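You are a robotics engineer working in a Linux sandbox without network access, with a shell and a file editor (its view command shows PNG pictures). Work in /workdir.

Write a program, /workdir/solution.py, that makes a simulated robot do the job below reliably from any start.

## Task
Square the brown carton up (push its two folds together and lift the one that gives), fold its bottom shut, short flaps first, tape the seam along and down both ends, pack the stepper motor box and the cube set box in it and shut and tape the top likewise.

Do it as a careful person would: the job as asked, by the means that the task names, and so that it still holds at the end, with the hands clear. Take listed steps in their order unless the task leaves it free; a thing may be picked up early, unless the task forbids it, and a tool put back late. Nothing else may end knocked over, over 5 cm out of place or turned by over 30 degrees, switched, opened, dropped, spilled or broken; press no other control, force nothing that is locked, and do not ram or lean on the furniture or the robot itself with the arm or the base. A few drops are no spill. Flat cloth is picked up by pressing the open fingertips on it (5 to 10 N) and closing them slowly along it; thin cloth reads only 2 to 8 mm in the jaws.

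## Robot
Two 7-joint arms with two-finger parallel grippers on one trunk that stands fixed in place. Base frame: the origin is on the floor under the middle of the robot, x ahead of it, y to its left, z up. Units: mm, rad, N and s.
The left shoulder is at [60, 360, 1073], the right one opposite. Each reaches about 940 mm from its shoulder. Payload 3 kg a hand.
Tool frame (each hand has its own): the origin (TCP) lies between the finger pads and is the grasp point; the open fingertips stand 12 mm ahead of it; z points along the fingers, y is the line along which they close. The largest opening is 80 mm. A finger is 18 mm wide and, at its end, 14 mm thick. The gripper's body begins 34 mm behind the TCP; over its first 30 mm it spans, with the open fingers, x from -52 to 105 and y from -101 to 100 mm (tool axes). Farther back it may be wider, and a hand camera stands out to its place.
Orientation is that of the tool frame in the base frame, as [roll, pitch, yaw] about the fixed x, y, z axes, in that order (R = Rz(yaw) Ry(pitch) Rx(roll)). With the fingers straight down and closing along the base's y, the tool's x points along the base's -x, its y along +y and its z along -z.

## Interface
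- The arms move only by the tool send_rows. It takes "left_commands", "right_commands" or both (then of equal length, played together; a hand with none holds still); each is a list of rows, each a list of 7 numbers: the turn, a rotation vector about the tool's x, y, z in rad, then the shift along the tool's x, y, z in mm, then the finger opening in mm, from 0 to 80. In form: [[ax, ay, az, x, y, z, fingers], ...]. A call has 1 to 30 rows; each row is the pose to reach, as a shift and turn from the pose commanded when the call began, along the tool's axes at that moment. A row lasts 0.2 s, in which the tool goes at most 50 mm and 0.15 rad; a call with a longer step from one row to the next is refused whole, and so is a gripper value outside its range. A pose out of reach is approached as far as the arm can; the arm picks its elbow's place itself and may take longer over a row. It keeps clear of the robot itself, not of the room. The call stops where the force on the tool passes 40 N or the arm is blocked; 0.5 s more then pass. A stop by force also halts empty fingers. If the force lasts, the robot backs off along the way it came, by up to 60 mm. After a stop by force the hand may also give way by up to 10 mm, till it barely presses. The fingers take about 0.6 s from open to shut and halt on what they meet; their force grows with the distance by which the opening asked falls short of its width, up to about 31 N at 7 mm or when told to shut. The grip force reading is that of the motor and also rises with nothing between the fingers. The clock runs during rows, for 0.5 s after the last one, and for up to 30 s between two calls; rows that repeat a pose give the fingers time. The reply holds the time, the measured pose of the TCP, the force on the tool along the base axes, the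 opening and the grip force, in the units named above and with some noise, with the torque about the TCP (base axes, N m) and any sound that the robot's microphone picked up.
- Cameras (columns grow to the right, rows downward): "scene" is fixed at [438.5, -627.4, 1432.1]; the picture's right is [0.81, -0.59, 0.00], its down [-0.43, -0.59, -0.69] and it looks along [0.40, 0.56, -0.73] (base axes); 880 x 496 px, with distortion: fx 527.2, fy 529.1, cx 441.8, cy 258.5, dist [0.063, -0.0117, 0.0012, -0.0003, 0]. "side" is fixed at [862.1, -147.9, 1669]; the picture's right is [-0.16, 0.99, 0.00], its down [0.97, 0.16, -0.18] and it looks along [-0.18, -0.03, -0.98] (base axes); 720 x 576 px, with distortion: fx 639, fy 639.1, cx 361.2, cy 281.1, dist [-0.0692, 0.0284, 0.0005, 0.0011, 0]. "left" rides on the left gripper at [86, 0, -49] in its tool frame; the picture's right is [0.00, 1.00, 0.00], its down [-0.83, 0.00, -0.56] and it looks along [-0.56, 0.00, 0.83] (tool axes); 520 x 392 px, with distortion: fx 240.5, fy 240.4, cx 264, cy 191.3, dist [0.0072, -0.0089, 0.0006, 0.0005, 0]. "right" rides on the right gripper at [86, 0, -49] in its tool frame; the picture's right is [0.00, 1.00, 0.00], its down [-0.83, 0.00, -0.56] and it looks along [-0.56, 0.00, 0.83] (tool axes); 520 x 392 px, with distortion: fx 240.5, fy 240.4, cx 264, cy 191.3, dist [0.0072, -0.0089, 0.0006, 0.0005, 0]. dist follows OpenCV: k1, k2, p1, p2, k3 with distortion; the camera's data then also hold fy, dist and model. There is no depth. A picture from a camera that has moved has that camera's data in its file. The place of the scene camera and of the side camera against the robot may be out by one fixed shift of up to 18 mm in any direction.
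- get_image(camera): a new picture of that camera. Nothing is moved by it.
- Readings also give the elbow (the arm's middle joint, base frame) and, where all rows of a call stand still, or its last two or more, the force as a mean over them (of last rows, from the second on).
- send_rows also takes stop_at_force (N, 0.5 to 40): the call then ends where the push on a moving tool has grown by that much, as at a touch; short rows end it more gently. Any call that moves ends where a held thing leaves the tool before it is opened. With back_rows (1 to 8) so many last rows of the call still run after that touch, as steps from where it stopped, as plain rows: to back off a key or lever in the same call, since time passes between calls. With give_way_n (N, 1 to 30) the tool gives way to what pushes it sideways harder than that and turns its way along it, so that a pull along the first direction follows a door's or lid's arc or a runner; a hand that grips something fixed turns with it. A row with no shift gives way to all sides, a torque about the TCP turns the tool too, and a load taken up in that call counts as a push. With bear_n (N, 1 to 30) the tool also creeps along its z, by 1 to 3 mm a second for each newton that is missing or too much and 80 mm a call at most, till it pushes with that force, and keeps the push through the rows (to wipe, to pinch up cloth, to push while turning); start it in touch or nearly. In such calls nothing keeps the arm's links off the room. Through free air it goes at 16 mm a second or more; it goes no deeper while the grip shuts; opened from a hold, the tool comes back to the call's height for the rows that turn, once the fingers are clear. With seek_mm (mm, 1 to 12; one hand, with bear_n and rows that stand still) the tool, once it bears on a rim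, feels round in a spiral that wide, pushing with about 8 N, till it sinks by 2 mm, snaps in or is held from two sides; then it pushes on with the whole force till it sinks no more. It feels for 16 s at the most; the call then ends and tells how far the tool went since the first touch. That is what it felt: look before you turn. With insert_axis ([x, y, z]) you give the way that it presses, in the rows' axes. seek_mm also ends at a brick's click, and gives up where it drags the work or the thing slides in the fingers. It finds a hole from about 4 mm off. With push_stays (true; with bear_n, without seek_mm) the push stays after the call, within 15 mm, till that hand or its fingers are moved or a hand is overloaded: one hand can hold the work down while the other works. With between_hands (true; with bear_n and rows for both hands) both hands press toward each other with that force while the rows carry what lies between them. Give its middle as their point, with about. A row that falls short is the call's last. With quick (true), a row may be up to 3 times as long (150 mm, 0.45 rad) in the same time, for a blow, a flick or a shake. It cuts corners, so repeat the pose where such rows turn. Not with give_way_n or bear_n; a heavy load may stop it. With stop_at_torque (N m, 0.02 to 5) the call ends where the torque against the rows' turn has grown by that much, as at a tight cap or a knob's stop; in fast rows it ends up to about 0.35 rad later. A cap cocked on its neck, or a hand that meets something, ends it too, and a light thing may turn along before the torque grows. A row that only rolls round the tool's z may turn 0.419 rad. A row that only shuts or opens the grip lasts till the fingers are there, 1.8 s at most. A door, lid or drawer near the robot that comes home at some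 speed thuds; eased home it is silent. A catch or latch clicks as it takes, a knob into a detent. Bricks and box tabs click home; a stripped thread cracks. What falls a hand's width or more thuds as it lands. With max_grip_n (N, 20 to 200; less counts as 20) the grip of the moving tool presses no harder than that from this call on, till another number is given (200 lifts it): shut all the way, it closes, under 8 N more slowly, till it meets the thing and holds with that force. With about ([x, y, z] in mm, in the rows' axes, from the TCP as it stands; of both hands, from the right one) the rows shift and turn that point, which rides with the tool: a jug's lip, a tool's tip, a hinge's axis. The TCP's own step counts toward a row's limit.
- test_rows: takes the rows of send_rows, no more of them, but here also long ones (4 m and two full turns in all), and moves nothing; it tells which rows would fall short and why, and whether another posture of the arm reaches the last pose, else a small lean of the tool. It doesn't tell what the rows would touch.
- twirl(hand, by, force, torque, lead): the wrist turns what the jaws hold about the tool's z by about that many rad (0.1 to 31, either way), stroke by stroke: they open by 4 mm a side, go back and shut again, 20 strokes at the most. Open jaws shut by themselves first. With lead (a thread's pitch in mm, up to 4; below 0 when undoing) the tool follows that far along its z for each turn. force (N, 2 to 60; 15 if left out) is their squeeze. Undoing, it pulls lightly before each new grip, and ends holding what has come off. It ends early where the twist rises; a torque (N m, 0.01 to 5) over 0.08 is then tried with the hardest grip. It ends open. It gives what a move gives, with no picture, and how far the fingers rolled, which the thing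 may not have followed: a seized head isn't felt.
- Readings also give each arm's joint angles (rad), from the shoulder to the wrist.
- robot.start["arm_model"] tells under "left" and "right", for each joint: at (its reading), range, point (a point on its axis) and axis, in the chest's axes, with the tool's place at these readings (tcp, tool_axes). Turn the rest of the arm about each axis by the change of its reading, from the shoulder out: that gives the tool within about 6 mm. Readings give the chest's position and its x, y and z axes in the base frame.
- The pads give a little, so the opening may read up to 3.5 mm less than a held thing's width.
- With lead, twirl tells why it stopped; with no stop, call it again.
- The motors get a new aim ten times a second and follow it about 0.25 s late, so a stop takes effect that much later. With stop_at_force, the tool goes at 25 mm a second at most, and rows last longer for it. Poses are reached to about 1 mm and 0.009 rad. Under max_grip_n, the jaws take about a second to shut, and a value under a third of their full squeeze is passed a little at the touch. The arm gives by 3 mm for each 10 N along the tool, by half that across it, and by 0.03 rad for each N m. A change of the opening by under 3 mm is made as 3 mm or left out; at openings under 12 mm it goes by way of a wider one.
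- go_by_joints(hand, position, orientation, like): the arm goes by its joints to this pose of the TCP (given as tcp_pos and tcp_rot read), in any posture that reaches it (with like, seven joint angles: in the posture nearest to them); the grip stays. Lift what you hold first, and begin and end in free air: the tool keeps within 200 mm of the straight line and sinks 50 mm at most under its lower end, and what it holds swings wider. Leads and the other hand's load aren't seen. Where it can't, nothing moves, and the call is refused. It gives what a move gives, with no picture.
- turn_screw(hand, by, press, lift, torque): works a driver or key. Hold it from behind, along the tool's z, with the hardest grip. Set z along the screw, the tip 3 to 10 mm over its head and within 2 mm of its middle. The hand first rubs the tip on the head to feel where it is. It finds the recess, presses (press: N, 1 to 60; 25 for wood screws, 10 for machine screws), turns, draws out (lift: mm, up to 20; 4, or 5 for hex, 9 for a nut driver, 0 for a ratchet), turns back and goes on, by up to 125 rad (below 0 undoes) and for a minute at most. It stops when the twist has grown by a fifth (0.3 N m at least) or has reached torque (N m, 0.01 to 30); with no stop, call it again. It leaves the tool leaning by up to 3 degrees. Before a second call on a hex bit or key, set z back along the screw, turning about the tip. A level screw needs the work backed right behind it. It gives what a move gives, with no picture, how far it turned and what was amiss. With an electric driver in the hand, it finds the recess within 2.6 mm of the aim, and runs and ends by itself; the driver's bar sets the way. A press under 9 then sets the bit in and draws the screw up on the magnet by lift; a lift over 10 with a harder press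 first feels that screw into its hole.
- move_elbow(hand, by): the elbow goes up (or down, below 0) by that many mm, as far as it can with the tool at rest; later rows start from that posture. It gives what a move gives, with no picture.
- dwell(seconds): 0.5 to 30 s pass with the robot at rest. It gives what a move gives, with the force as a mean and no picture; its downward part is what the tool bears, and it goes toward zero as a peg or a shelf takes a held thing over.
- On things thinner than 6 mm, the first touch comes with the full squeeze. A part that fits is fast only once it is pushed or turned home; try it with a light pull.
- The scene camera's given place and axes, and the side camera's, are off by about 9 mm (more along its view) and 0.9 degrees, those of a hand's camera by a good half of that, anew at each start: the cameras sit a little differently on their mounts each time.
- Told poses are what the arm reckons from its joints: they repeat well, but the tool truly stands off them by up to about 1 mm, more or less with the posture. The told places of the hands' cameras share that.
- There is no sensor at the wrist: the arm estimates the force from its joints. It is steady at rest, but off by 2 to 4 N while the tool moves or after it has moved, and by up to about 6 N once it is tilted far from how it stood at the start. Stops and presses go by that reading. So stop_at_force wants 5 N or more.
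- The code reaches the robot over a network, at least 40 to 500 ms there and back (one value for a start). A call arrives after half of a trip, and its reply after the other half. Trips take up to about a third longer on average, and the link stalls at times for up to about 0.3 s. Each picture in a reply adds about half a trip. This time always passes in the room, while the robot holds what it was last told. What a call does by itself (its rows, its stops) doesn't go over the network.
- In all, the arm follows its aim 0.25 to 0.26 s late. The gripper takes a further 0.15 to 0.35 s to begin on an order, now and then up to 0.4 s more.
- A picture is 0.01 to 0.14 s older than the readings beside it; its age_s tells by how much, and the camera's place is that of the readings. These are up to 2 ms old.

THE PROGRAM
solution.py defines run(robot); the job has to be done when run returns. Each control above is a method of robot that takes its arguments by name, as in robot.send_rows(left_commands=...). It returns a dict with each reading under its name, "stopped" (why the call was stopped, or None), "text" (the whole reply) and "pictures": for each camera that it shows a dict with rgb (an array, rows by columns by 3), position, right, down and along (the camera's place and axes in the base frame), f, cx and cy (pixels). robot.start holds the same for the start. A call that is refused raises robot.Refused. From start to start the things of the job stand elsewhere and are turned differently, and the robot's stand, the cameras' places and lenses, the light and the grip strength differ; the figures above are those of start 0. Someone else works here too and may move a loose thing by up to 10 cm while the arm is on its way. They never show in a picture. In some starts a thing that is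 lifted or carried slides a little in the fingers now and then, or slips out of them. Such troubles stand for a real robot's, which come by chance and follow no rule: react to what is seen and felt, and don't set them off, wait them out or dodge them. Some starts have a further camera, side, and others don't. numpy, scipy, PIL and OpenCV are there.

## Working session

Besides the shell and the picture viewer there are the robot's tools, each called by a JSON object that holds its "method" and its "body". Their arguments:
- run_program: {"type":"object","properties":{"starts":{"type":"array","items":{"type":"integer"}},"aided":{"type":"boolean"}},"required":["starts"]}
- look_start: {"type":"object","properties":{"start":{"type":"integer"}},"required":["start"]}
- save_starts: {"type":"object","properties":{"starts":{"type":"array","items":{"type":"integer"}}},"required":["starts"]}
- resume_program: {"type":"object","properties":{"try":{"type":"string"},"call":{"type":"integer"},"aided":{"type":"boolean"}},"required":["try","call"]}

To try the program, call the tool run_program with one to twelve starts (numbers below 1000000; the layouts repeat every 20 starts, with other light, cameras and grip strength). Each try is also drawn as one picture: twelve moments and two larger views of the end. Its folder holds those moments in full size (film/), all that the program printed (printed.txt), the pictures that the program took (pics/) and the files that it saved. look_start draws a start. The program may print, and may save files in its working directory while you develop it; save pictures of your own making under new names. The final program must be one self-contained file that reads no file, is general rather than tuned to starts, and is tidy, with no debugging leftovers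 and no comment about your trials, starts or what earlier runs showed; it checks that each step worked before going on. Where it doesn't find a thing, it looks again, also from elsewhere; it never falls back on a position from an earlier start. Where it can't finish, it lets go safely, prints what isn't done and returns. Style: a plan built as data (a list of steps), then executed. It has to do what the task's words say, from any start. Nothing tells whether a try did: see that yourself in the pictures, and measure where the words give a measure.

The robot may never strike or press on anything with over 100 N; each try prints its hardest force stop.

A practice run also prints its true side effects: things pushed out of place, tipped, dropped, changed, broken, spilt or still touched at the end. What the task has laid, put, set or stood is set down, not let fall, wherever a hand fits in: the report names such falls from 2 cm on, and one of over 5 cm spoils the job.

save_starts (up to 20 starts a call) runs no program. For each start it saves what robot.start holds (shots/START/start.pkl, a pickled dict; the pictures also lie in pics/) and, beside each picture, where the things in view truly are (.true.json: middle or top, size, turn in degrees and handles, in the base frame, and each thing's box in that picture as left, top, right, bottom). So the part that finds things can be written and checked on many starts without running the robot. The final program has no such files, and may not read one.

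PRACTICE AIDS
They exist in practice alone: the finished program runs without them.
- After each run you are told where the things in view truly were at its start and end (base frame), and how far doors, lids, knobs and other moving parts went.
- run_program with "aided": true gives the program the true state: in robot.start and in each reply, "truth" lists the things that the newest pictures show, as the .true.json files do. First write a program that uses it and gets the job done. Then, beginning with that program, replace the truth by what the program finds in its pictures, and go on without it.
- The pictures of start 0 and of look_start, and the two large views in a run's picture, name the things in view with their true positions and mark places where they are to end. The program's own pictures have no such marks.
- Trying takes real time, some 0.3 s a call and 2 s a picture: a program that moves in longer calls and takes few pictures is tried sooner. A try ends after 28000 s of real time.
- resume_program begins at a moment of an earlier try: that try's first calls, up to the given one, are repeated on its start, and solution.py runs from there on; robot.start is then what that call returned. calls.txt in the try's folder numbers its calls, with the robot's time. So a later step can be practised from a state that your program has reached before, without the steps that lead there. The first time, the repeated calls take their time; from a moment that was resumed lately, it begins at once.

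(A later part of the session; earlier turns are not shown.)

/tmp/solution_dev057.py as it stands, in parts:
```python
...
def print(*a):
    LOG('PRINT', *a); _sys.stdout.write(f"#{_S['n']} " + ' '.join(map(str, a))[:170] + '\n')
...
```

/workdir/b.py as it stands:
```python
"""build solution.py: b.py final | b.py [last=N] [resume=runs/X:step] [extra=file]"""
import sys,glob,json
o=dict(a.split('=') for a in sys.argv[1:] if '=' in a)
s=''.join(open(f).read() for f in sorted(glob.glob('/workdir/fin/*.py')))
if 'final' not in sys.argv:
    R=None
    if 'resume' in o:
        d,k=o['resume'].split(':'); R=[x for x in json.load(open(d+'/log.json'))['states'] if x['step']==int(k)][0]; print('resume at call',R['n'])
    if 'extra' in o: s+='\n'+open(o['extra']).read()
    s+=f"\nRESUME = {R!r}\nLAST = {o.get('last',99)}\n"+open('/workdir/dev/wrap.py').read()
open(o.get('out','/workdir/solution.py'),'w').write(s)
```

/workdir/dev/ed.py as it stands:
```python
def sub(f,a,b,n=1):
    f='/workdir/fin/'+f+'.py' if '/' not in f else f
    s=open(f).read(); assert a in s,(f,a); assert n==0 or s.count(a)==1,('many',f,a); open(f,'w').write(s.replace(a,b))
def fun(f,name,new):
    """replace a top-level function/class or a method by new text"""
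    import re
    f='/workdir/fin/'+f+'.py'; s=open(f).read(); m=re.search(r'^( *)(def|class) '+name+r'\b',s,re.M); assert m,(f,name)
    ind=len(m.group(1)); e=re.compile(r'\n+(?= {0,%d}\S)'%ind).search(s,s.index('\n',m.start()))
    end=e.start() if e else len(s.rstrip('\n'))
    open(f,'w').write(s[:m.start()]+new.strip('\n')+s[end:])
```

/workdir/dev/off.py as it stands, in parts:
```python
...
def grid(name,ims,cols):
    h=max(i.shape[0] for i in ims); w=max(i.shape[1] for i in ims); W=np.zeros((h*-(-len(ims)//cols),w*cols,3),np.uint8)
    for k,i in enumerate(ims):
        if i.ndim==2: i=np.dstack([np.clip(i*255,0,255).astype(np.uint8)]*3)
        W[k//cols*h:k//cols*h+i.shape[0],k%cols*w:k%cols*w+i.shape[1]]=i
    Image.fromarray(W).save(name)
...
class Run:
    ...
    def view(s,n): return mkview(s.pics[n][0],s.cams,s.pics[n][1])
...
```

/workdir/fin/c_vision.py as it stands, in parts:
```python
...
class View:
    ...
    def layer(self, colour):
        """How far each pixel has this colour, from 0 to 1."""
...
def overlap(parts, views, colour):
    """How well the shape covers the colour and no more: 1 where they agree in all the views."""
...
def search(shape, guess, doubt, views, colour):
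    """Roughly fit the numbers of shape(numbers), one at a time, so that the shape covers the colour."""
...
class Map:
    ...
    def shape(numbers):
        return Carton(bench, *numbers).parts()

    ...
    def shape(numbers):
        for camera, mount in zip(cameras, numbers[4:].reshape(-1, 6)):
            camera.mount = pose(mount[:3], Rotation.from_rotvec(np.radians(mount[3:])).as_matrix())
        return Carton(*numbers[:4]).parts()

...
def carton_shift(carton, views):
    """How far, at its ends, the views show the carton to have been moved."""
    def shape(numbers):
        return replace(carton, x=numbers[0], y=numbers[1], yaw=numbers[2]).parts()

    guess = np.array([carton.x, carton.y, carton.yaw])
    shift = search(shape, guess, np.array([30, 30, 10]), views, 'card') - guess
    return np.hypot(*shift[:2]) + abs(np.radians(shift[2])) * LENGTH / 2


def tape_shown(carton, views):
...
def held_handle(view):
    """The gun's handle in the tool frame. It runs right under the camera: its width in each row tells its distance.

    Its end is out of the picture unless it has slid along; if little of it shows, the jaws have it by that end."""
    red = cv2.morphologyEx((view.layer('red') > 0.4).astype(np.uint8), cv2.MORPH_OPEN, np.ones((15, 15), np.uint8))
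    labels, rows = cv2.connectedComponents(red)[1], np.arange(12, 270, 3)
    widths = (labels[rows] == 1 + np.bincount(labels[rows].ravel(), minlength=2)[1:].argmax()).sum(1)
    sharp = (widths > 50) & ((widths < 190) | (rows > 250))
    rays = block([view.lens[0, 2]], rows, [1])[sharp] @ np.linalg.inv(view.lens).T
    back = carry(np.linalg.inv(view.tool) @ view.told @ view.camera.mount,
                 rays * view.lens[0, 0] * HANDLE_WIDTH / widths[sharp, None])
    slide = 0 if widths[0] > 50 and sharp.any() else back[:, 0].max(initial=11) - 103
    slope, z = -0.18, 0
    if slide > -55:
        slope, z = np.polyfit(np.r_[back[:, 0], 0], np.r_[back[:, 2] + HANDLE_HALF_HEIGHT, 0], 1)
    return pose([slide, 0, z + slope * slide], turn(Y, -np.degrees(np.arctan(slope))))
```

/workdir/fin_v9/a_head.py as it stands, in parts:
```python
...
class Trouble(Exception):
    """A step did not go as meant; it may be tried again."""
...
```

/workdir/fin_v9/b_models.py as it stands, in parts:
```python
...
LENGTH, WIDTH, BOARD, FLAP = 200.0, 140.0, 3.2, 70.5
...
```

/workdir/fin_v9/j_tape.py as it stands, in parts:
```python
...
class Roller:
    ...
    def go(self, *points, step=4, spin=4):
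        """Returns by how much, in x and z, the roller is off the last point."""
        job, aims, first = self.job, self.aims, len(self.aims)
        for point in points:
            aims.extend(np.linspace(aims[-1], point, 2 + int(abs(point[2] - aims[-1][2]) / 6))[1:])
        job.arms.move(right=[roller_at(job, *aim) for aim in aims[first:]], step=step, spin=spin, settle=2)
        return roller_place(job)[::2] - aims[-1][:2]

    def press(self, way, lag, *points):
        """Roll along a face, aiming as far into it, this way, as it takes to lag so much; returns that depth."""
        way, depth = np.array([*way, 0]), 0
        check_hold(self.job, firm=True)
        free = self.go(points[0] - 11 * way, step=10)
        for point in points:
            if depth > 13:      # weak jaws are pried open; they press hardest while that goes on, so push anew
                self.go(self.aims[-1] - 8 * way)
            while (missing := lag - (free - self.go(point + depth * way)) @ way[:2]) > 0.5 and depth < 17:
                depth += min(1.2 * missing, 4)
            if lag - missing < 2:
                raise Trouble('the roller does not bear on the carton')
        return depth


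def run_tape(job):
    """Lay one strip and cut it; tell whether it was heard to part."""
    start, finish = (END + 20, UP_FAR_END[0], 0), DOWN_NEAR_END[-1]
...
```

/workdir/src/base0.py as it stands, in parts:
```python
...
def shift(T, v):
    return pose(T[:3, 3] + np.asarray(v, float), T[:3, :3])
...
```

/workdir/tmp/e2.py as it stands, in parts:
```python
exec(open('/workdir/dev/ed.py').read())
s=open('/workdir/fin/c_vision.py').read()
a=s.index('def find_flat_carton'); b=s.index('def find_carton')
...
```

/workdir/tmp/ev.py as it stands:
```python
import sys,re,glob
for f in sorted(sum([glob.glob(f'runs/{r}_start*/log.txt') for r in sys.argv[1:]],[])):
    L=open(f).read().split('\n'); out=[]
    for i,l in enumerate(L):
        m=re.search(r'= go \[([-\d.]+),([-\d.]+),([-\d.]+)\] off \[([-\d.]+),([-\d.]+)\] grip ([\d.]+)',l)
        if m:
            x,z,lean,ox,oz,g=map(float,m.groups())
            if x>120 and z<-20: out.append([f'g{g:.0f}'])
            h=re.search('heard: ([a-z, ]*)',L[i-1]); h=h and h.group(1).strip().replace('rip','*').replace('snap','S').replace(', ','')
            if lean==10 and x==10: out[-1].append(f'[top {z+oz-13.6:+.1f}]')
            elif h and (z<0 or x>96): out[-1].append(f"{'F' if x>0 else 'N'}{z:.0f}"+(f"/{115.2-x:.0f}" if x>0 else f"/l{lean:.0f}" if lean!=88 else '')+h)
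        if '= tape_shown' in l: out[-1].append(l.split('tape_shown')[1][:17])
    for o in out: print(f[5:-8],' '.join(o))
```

```bash
cd /workdir
cat > tmp/ed1.py <<'E'
exec(open('dev/ed.py').read())
sub('j_tape','''        for point in points:
            if depth > 13:      # weak jaws are pried open; they press hardest while that goes on, so push anew
                self.go(self.aims[-1] - 8 * way)
''','''        for point in points:
            self.job.arms.sounds.clear()
            if depth > 13:      # weak jaws are pried open; they press hardest while that goes on, so push anew
                self.go(self.aims[-1] - 8 * way)
''')
sub('j_tape','''                raise Trouble('the roller does not bear on the carton')
''','''                raise Trouble('the roller does not bear on the carton')
            for off in (12, 25, 25):        # and briskly, till the tape is heard to take
                if depth > 13 and 'rip' not in self.job.arms.sounds:
                    self.go(point - off * way, step=10)
                    self.go(point + 16 * way, step=45)
''')
sub('c_vision','''    shift = search(shape, guess, np.array([30, 30, 10]), views, 'card') - guess
    return np.hypot(*shift[:2]) + abs(np.radians(shift[2])) * LENGTH / 2
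''','''    shift = search(shape, guess, np.array([30, 30, 10]), views, 'card') - guess
    plain = overlap(shape(guess + shift), views, 'card') > overlap(shape(guess), views, 'card') + 0.02
    return plain * (np.hypot(*shift[:2]) + abs(np.radians(shift[2])) * LENGTH / 2)
''')
E
python tmp/ed1.py && python b.py resume=runs/068_start94:9 last=11 && grep -n "carton_shift" -B12 -A8 fin/e_job.py | head -60
```

```text
resume at call 192
79-            views = self.look(poses)
80-            if known is not None:
81-                known += views
82-            found = find(known or views) if views else None
83-            if found is not None:
84-                self.views = known or views
85-                return found
86-        raise Trouble(f'the {name} is not to be seen')
87-
88-    def come_to_carton(self, grips, **goals):
89-        """Go near the carton and see that it is still there."""
90-        self.travel(grips=grips, **goals)
91:        if carton_shift(self.carton, [self.view(hand) for hand in goals]) > 14:
92-            raise Trouble('the carton is not where it was')
93-
94-    def close_looks(self, hand, x, y):
95-        target = np.array([x, y, self.bench + 25])
96-        poses = [orbit(target, yaw_of(SHOULDER[hand] - target) + off, *rest) for off, *rest in CLOSE_LOOKS]
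97-        around = self.carton.parts() + placed(self.gun, GUN_BODY)
98-        return [{hand: T} for T in poses if within_arm(hand, T) and clearance(placed(T, hand_shape(80)), around) > 15]
99-
```

```bash
cd /workdir && cat > tmp/hb2.py <<'E'
exec(open('/workdir/dev/off.py').read())
import re
for d in sorted(glob.glob('/workdir/runs/06[3458]_start*')):
    try: R=Run(d)
    except Exception as e: continue
    L=open(d+'/log.txt').read()
    out=[]
    for m in list(re.finditer(r'#(\d+) pic right (\w+).*?inhand\[([-\d.]+),([-\d.]+),([-\d.]+)\].*\n#\d+ = held_handle T\[([-\d.]+),.*? z([-\d.]+)',L))[:9]:
        if m[2]=='check_hold' and out and not out[-1].startswith('|'): continue
        v=R.view(int(m[1]))
        red = cv2.morphologyEx((v.layer('red') > 0.4).astype(np.uint8), cv2.MORPH_OPEN, np.ones((15, 15), np.uint8))
        labels, rows = cv2.connectedComponents(red)[1], np.arange(12, 270, 3)
        widths = (labels[rows] == 1 + np.bincount(labels[rows].ravel(), minlength=2)[1:].argmax()).sum(1)
        out.append(('|' if m[2]=='take_gun' else '')+f"z{m[5]} est{m[7]} w{widths[-1]}")
    print(d[14:],' '.join(out))
E
timeout 100 python tmp/hb2.py
```

```text
063_start45 |z9.8 est-10.5 w88 z14.8 est-17.3 w128 |z9.7 est-10.6 w86 z15.7 est-17.1 w132
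063_start50 |z9.3 est-10.3 w121 z9.5 est-9.0 w121 |z9.4 est-10.5 w120 z9.4 est-10.1 w123
063_start51 |z7.1 est-11.2 w102 z7.9 est-10.7 w104 |z7.2 est-10.9 w100 z8.3 est-10.2 w100
063_start65 |z9.5 est-10.5 w90 z16.5 est-20.6 w141 |z9.8 est-11.0 w91 z16.7 est-20.1 w143
063_start69 |z8.6 est-10.7 w100 z8.9 est-10.5 w99 |z8.6 est-10.9 w98 z9.9 est-10.4 w99
063_start70 |z8.1 est-10.7 w88 z13.4 est-17.0 w119 |z7.5 est-11.2 w91 z13.4 est-17.8 w132
064_start40 |z8.5 est-10.7 w134 z10.5 est-12.7 w157 |z7.5 est-11.0 w137 z8.3 est-10.5 w136
064_start43 |z8.2 est-9.9 w157 z8.1 est-8.5 w157 |z7.9 est-9.9 w152 z7.7 est-8.8 w154
064_start45 |z9.5 est-10.8 w89 z15 est-17.3 w130 |z9.5 est-10.6 w88 z14.6 est-17.2 w126
064_start56 |z8.7 est-10.6 w124 z8.9 est-9.9 w121 |z8.4 est-10.6 w126 z9 est-9.7 w124
064_start65 |z9.1 est-10.8 w91 z16.8 est-20.0 w144 |z9.4 est-10.7 w91 z16.6 est-20.1 w145
064_start70 |z7.5 est-11.0 w90 z13.3 est-17.3 w126 |z7.6 est-11.1 w89 z13.5 est-16.7 w121
065_start40 |z8 est-10.6 w134 z9.9 est-13.4 w163 |z8.3 est-11.0 w137 z8 est-10.4 w136
065_start50 |z9.1 est-10.5 w122 z9.3 est-9.9 w123 |z8.9 est-10.5 w124 z9.1 est-9.8 w126
065_start56 |z8.2 est-10.7 w127 z8.8 est-9.9 w127 |z8 est-11.1 w131 z8.8 est-10.2 w129
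065_start65 |z9.4 est-10.7 w90 z15.6 est-20.3 w144 |z9.2 est-10.5 w91 z17 est-20.4 w140
065_start69 |z8.8 est-10.6 w98 z10.1 est-10.1 w99 |z8.6 est-10.4 w97 z9.5 est-10.1 w97
065_start70 |z7.7 est-10.8 w88 z14.3 est-16.6 w125 |z7.7 est-10.9 w88 |z7.8 est-11.1 w90
068_start91 |z8.9 est-11.9 w243 z3.5 est-12.3 w235 |z8.6 est-12.0 w252 z17 est-12.7 w353
068_start94 |z8.7 est-10.9 w99 z16.1 est-20.0 w197
```

```bash
cd /workdir && cat > tmp/ed2.py <<'E'
exec(open('dev/ed.py').read())
sub('c_vision','''    if slide > -55:
        slope, z''','''    if widths[-1] > 280:        # too near to be measured: the gun has pivoted till its handle met the camera
        slope = -0.36
    elif slide > -55:
        slope, z''')
E
python tmp/ed2.py && python b.py resume=runs/068_start94:9 last=11
```

```text
resume at call 192
```

{"method": "resume_program", "body": {"try": "068_start94", "call": 192, "aided": true}}

```text
start 94: the program ran to its end; ended at 662 s after 91 calls; force stops 0; side effects: none; picture: runs/070_start94/film.png
truly, at the start (base frame, mm): brown carton middle [755.0, -320.0, 742.0], turned -83.0 degrees; stepper motor box middle [873.0, -94.0, 765.0], turned -151.0 degrees; brown carton inside top [715.0, -325.0, 813.0], turned -83.0 degrees; cube set box middle [748.0, -68.0, 755.0], turned 29.0 degrees; brown carton left bottom flap middle [674.0, -300.0, 748.0], turned to 0.0 degrees (shut 90.0, open 0.0); brown carton front bottom flap middle [674.0, -331.0, 742.0], turned to 0.0 degrees (shut 90.0, open 0.0); brown carton back bottom flap middle [691.0, -469.0, 751.0], turned to 0.0 degrees (shut 90.0, open 0.0); brown carton left wall middle [751.0, -291.0, 748.0], turned to 2.0 degrees (shut 90.0, open 0.0); brown carton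 right bottom flap middle [699.0, -499.0, 744.0], turned to -0.0 degrees (shut 90.0, open 0.0)
truly, at the end (base frame, mm): brown carton middle [703.0, -11.0, 856.0], turned 168.0 degrees; stepper motor box middle [793.0, 252.0, 765.0], turned 180.0 degrees; brown carton inside top [688.0, -81.0, 896.0], turned 168.0 degrees; cube set box middle [599.0, 252.0, 755.0], turned 0.0 degrees; brown carton back wall middle [667.0, -150.0, 856.0], turned to 92.7 degrees (shut 90.0, open 0.0); brown carton back bottom flap middle [674.0, -115.0, 902.0], turned to 90.2 degrees (shut 90.0, open 0.0); brown carton right bottom flap middle [620.0, -68.0, 895.0], turned to 95.7 degrees (shut 90.0, open 0.0); brown carton right wall middle [585.0, -59.0, 856.0], turned to 87.3 degrees (shut 90.0, open 0.0); brown carton back top flap middle [667.0, -149.0, 775.0], turned to 0.8 degrees (shut 90.0, open 0.0); brown carton left bottom flap middle [750.0, -92.0, 895.0], turned to 94.7 degrees (shut 90.0, open 0.0); brown carton front bottom flap middle [696.0, -46.0, 902.0], turned to 90.4 degrees (shut 90.0, open 0.0); brown carton right top flap middle [585.0, -59.0, 779.0], turned to 0.0 degrees (shut 90.0, open 0.0); brown carton left wall middle [785.0, -101.0, 856.0], turned to 87.3 degrees (shut 90.0, open 0.0)
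truly, parts that move: brown carton left bottom flap turns from 90 (shut) to 0 (open) degrees: 0 at the start, 0 to 94.7 on the way, 94.7 at the end; brown carton front bottom flap turns from 90 (shut) to 0 (open) degrees: 0 at the start, 0 to 90.5 on the way, 90.4 at the end; brown carton back bottom flap turns from 90 (shut) to 0 (open) degrees: 0 at the start, 0 to 90.5 on the way, 90.2 at the end; brown carton left wall turns from 90 (shut) to 0 (open) degrees: 2 at the start, 2 to 87.3 on the way, 87.3 at the end; brown carton right bottom flap turns from 90 (shut) to 0 (open) degrees: -0 at the start, -0 to 95.8 on the way, 95.7 at the end; brown carton back wall turns from 90 (shut) to 0 (open) degrees: 92.8 at the start, 92.7 to 92.8 on the way, 92.7 at the end; brown carton right wall turns from 90 (shut) to 0 (open) degrees: 87.2 at the start, 87.2 to 87.3 on the way, 87.3 at the end; brown carton back top flap turns from 90 (shut) to 0 (open) degrees: 1 at the start, 0.2 to 1 on the way, 0.8 at the end
```

```bash
cd /workdir; python tmp/ev.py 070; grep -n "= go\|heard" runs/070_start94/log.txt | cut -c1-170 | head -70
```

```text
070_start94 g20
070_start94 g20
070_start94 g20 F-42/16*
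070_start94 g20
070_start94 g20
070_start94 g20 F22/18* [top +5.5] N-6* N-22*  (1.00 1.00 1.00)
23:#208 = go [126.2,-42,0] off [-0.8,-0.4] grip 19.6
25:#209 = go [115.2,-42,0] off [1.2,-0.6] grip 20.2
27:#210 = go [111.2,-42,0] off [3.7,-1] grip 19.5
29:#211 = go [107.2,-42,0] off [4.8,-0.9] grip 20.3
31:#212 = go [104.3,-42,0] off [4.2,-1] grip 20.5
33:#213 = go [100.7,-42,0] off [4.2,-0.7] grip 19.8
35:#214 = go [97,-42,0] off [4.9,-0.3] grip 20.4
37:#215 = go [127.2,-42,0] off [-0.9,-0.2] grip 20.2
39:#216 = go [99.2,-42,0] off [4.6,-1] grip 19.9
41:#217 = go [140.2,-42,0] off [-1.1,-0.3] grip 19.8
42:#218 506s  go press run_tape tape l[612,-65,918] e[-0.1,-0.4,4.6] F[-4,2,10] o45.5 T[-0.02,-0.37,0.08] r[812,-110,1047] e[0.8,-1.2,-0.7] F[3,-1,-5] o23.1 T[-0.28,-0.73
43:#218 = go [99.2,-42,0] off [4.4,-1.3] grip 19.9
45:#219 = go [107.2,-42,0] off [1.1,-0.4] grip 19.9
47:#220 = go [97,-28,0] off [4.7,-0.3] grip 20.5
49:#221 = go [127.2,-28,0] off [-0.7,-0.1] grip 20.2
51:#222 = go [99.2,-28,0] off [4.6,-1.1] grip 20.0
53:#223 = go [140.2,-28,0] off [-0.6,-0.3] grip 20.4
55:#224 = go [99.2,-28,0] off [4.8,-1.2] grip 20.5
57:#225 = go [140.2,-28,0] off [-0.7,-0.2] grip 20.0
59:#226 = go [99.2,-28,0] off [3.5,-0.7] grip 20.0
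61:#227 = go [107.2,-28,0] off [0.4,-0.2] grip 19.5
63:#228 = go [97,-3,0] off [3.9,-0.9] grip 19.7
65:#229 = go [127.2,-3,0] off [0.3,-1] grip 20.0
67:#230 = go [99.2,-3,0] off [5,-1.5] grip 19.4
69:#231 = go [140.2,-3,0] off [0.1,-0.5] grip 20.1
71:#232 = go [99.2,-3,0] off [4.8,-0.7] grip 20.0
73:#233 = go [140.2,-3,0] off [-0.4,-1] grip 19.8
75:#234 = go [99.2,-3,0] off [5.4,-0.9] grip 20.1
76:#235 541s  go run_tape tape l[612,-66,918] e[-0.2,-1,4.5] F[-3,1,8] o45.8 r[809,-109,1113] e[0.2,-0.2,1.2] F[2,-2,-3] o22.8 T[-0.1,-0.71,-0.08] heard: rip 
77:#235 = go [96.7,22,0] off [3.5,0.6] grip 20.0
81:#237 = go [95.2,24.6,5] off [-0.8,0.7] grip 20.1
83:#238 = go [95.2,13.6,5] off [0.2,11] grip 19.7
84:#239 551s  go run_tape tape l[612,-66,918] e[-0.2,-0.7,4.4] F[-3,1,7] o45.8 T[0.05,-0.26,-0.04] r[693,-84,1112] e[0.9,-0.9,5.4] F[1,0,8] o24.8 T[-0.07,-0.9,-0.15] hear
85:#239 = go [10,13.6,10] off [6.4,5.5] grip 20.1
89:#243 568s  go run_tape tape l[695,-23,918] e[-0.1,-0.1,9.4] F[-5,3,18] o80.1 r[562,-54,1113] e[-0.1,-0.3,2.6] F[0,-0,4] o24.5 T[-0.05,-0.49,-0.15] heard: rip, rip, rip
90:#243 = go [-123.2,17.6,10] off [2.7,2.7] grip 19.7
92:#244 = go [-127.2,13.6,88] off [-0.6,0.3] grip 19.8
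96:#246 = go [-126.2,-6,88] off [-0.5,0.4] grip 19.9
97:#247 579s  go press run_tape tape l[698,-24,918] e[2.6,-0.4,9.3] F[2,0,16] o80.1 T[0.08,0.13,0.22] r[385,-14,935] e[-3.1,1,-0.9] F[-8,1,-5] o23.1 T[-0.01,0.1,-0.24] he
98:#247 = go [-115.2,-6,88] off [-3.5,-2.2] grip 20.1
100:#248 = go [-115.2,-22,88] off [-2.7,-0.9] grip 20.3
101:#249 583s  go press run_tape tape l[698,-24,918] e[2.6,-0.4,9.3] F[2,0,16] o79.8 r[386,-14,919] e[-3.3,1.2,-1] F[-7,2,-3] o23.4 T[-0.07,0.39,-0.23] heard: rip 
102:#249 = go [-113.7,-22,88] off [-3.8,-2.2] grip 19.5
104:#250 = go [-113.7,-40,88] off [-3.2,-2] grip 19.8
106:#251 = go [-112.9,-40,88] off [-4,-2] grip 19.3
108:#252 = go [-114.9,-38,55] off [0.2,0.6] grip 20.8
110:#253 = go [-114.9,-38,35] off [0.3,0.7] grip 20.4
112:#254 = go [-114.9,-38,25] off [-2.3,0.3] grip 20.2
114:#255 = go [-145.2,-40,25] off [0.3,-0.4] grip 20.2
116:#257 603s  run_tape tape l[725,115,1027] e[-0.4,-0.1,0] F[-1,2,-0] o80.1 T[-0.06,0.24,0.2] r[702,-280,1049] e[-0.3,-0.3,-0.8] F[-2,1,-4] o22.0 T[-0.22,-0.15,-0.24] he
```

```bash
cd /workdir && sed -n 74,140p runs/070_start94/log.txt | grep -o "^#[0-9]*\|heard.*\|= .*" | tr '\n' ' ' | cut -c1-2500; python - <<'E'
exec(open('/workdir/dev/off.py').read())
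fs=sorted(glob.glob('/workdir/runs/070_start94/pics/*t.png'),key=lambda f:int(f.split('/')[-1].split('_')[0]))[-4:]
print(fs)
grid('tmp/m.png',[cv2.resize(np.array(Image.open(f).convert('RGB')),None,fx=1.4,fy=1.4) for f in fs],2)
E
```

```text
#234 #234 = go [99.2,-3,0] off [5.4,-0.9] grip 20.1 #235 heard: rip  #235 = go [96.7,22,0] off [3.5,0.6] grip 20.0 #236 #236 = held_handle T[0,0,-0] y0.0 z-16.7 0.0s #237 #237 = go [95.2,24.6,5] off [-0.8,0.7] grip 20.1 #238 #238 = go [95.2,13.6,5] off [0.2,11] grip 19.7 #239 heard: rip, rip  #239 = go [10,13.6,10] off [6.4,5.5] grip 20.1 #240 #241 #242 #243 heard: rip, rip, rip, rip  #243 = go [-123.2,17.6,10] off [2.7,2.7] grip 19.7 #244 #244 = go [-127.2,13.6,88] off [-0.6,0.3] grip 19.8 #245 #245 = held_handle T[0,0,0] y0.0 z-15.8 0.0s #246 #246 = go [-126.2,-6,88] off [-0.5,0.4] grip 19.9 #247 heard: rip  #247 = go [-115.2,-6,88] off [-3.5,-2.2] grip 20.1 #248 #248 = go [-115.2,-22,88] off [-2.7,-0.9] grip 20.3 #249 heard: rip  #249 = go [-113.7,-22,88] off [-3.8,-2.2] grip 19.5 #250 #250 = go [-113.7,-40,88] off [-3.2,-2] grip 19.8 #251 #251 = go [-112.9,-40,88] off [-4,-2] grip 19.3 #252 #252 = go [-114.9,-38,55] off [0.2,0.6] grip 20.8 #253 #253 = go [-114.9,-38,35] off [0.3,0.7] grip 20.4 #254 #254 = go [-114.9,-38,25] off [-2.3,0.3] grip 20.2 #255 #255 = go [-145.2,-40,25] off [0.3,-0.4] grip 20.2 #256 #257 heard: snap  #258 #258 = held_handle T[0,0,0.2] y0.0 z-14.6 0.0s #259 #260 #261 #261 = held_handle T[0,0,-0] y0.0 z-22.3 0.0s #262 #263 #264 #265 #266 #267 #268 #269 #269 #271 #272 #272 = find_gun T[836.9,-659.8,769.1] y-3.2 z-0.0 0.4s #273 #274 #275 #276 #276 #278 
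['/workdir/runs/070_start94/pics/305_right.png', '/workdir/runs/070_start94/pics/317_right.png', '/workdir/runs/070_start94/pics/324_left.png', '/workdir/runs/070_start94/pics/325_right.png']
```

View /workdir/tmp/m.png

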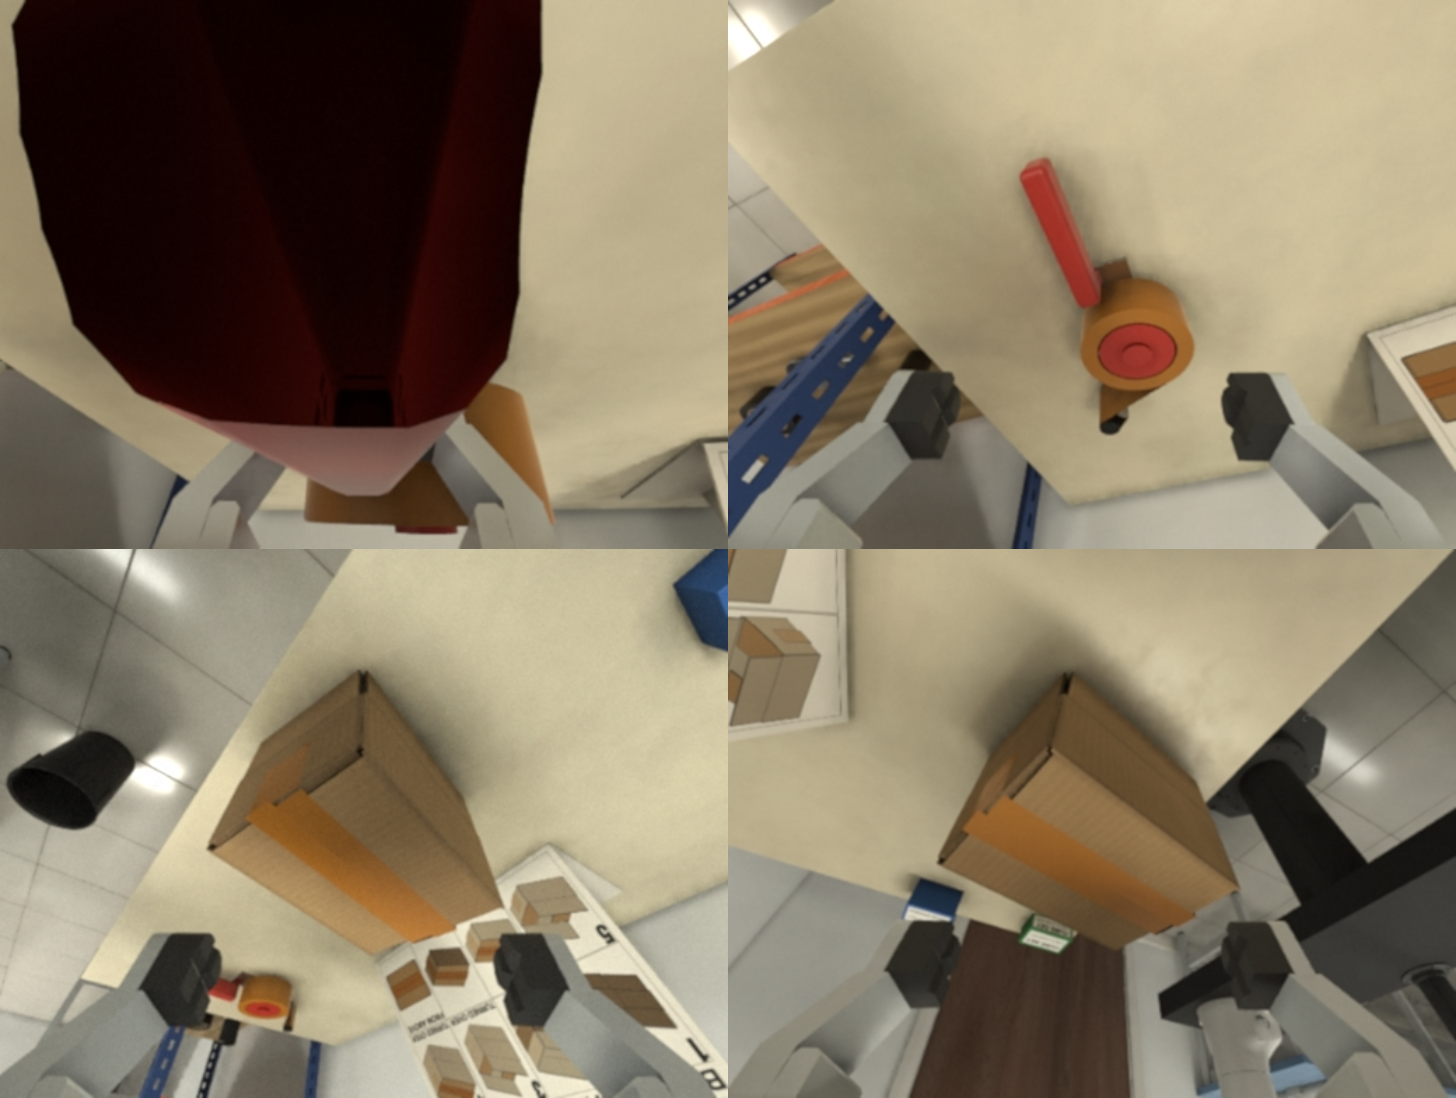

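```bash
cd /workdir && python b.py final && cp solution.py solution_071.py && rm -rf fin_v10 && cp -r fin fin_v10 && awk 'length>120' solution.py | wc -l && python -m pyflakes solution.py 2>&1 | head; python -c "import ast;ast.parse(open('solution.py').read())" && wc -l solution.py && diff solution_067.py solution.py
```

```text
0
python3.13: No module named pyflakes
1830 solution.py
561c561,562
<     return np.hypot(*shift[:2]) + abs(np.radians(shift[2])) * LENGTH / 2
---
>     plain = overlap(shape(guess + shift), views, 'card') > overlap(shape(guess), views, 'card') + 0.02
>     return plain * (np.hypot(*shift[:2]) + abs(np.radians(shift[2])) * LENGTH / 2)
662c663,665
<     if slide > -55:
---
>     if widths[-1] > 280:        # too near to be measured: the gun has pivoted till its handle met the camera
>         slope = -0.36
>     elif slide > -55:
1682a1686
>             self.job.arms.sounds.clear()
1688a1693,1696
>             for off in (12, 25, 25):        # and briskly, till the tape is heard to take
>                 if depth > 13 and 'rip' not in self.job.arms.sounds:
>                     self.go(point - off * way, step=10)
>                     self.go(point + 16 * way, step=45)
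```

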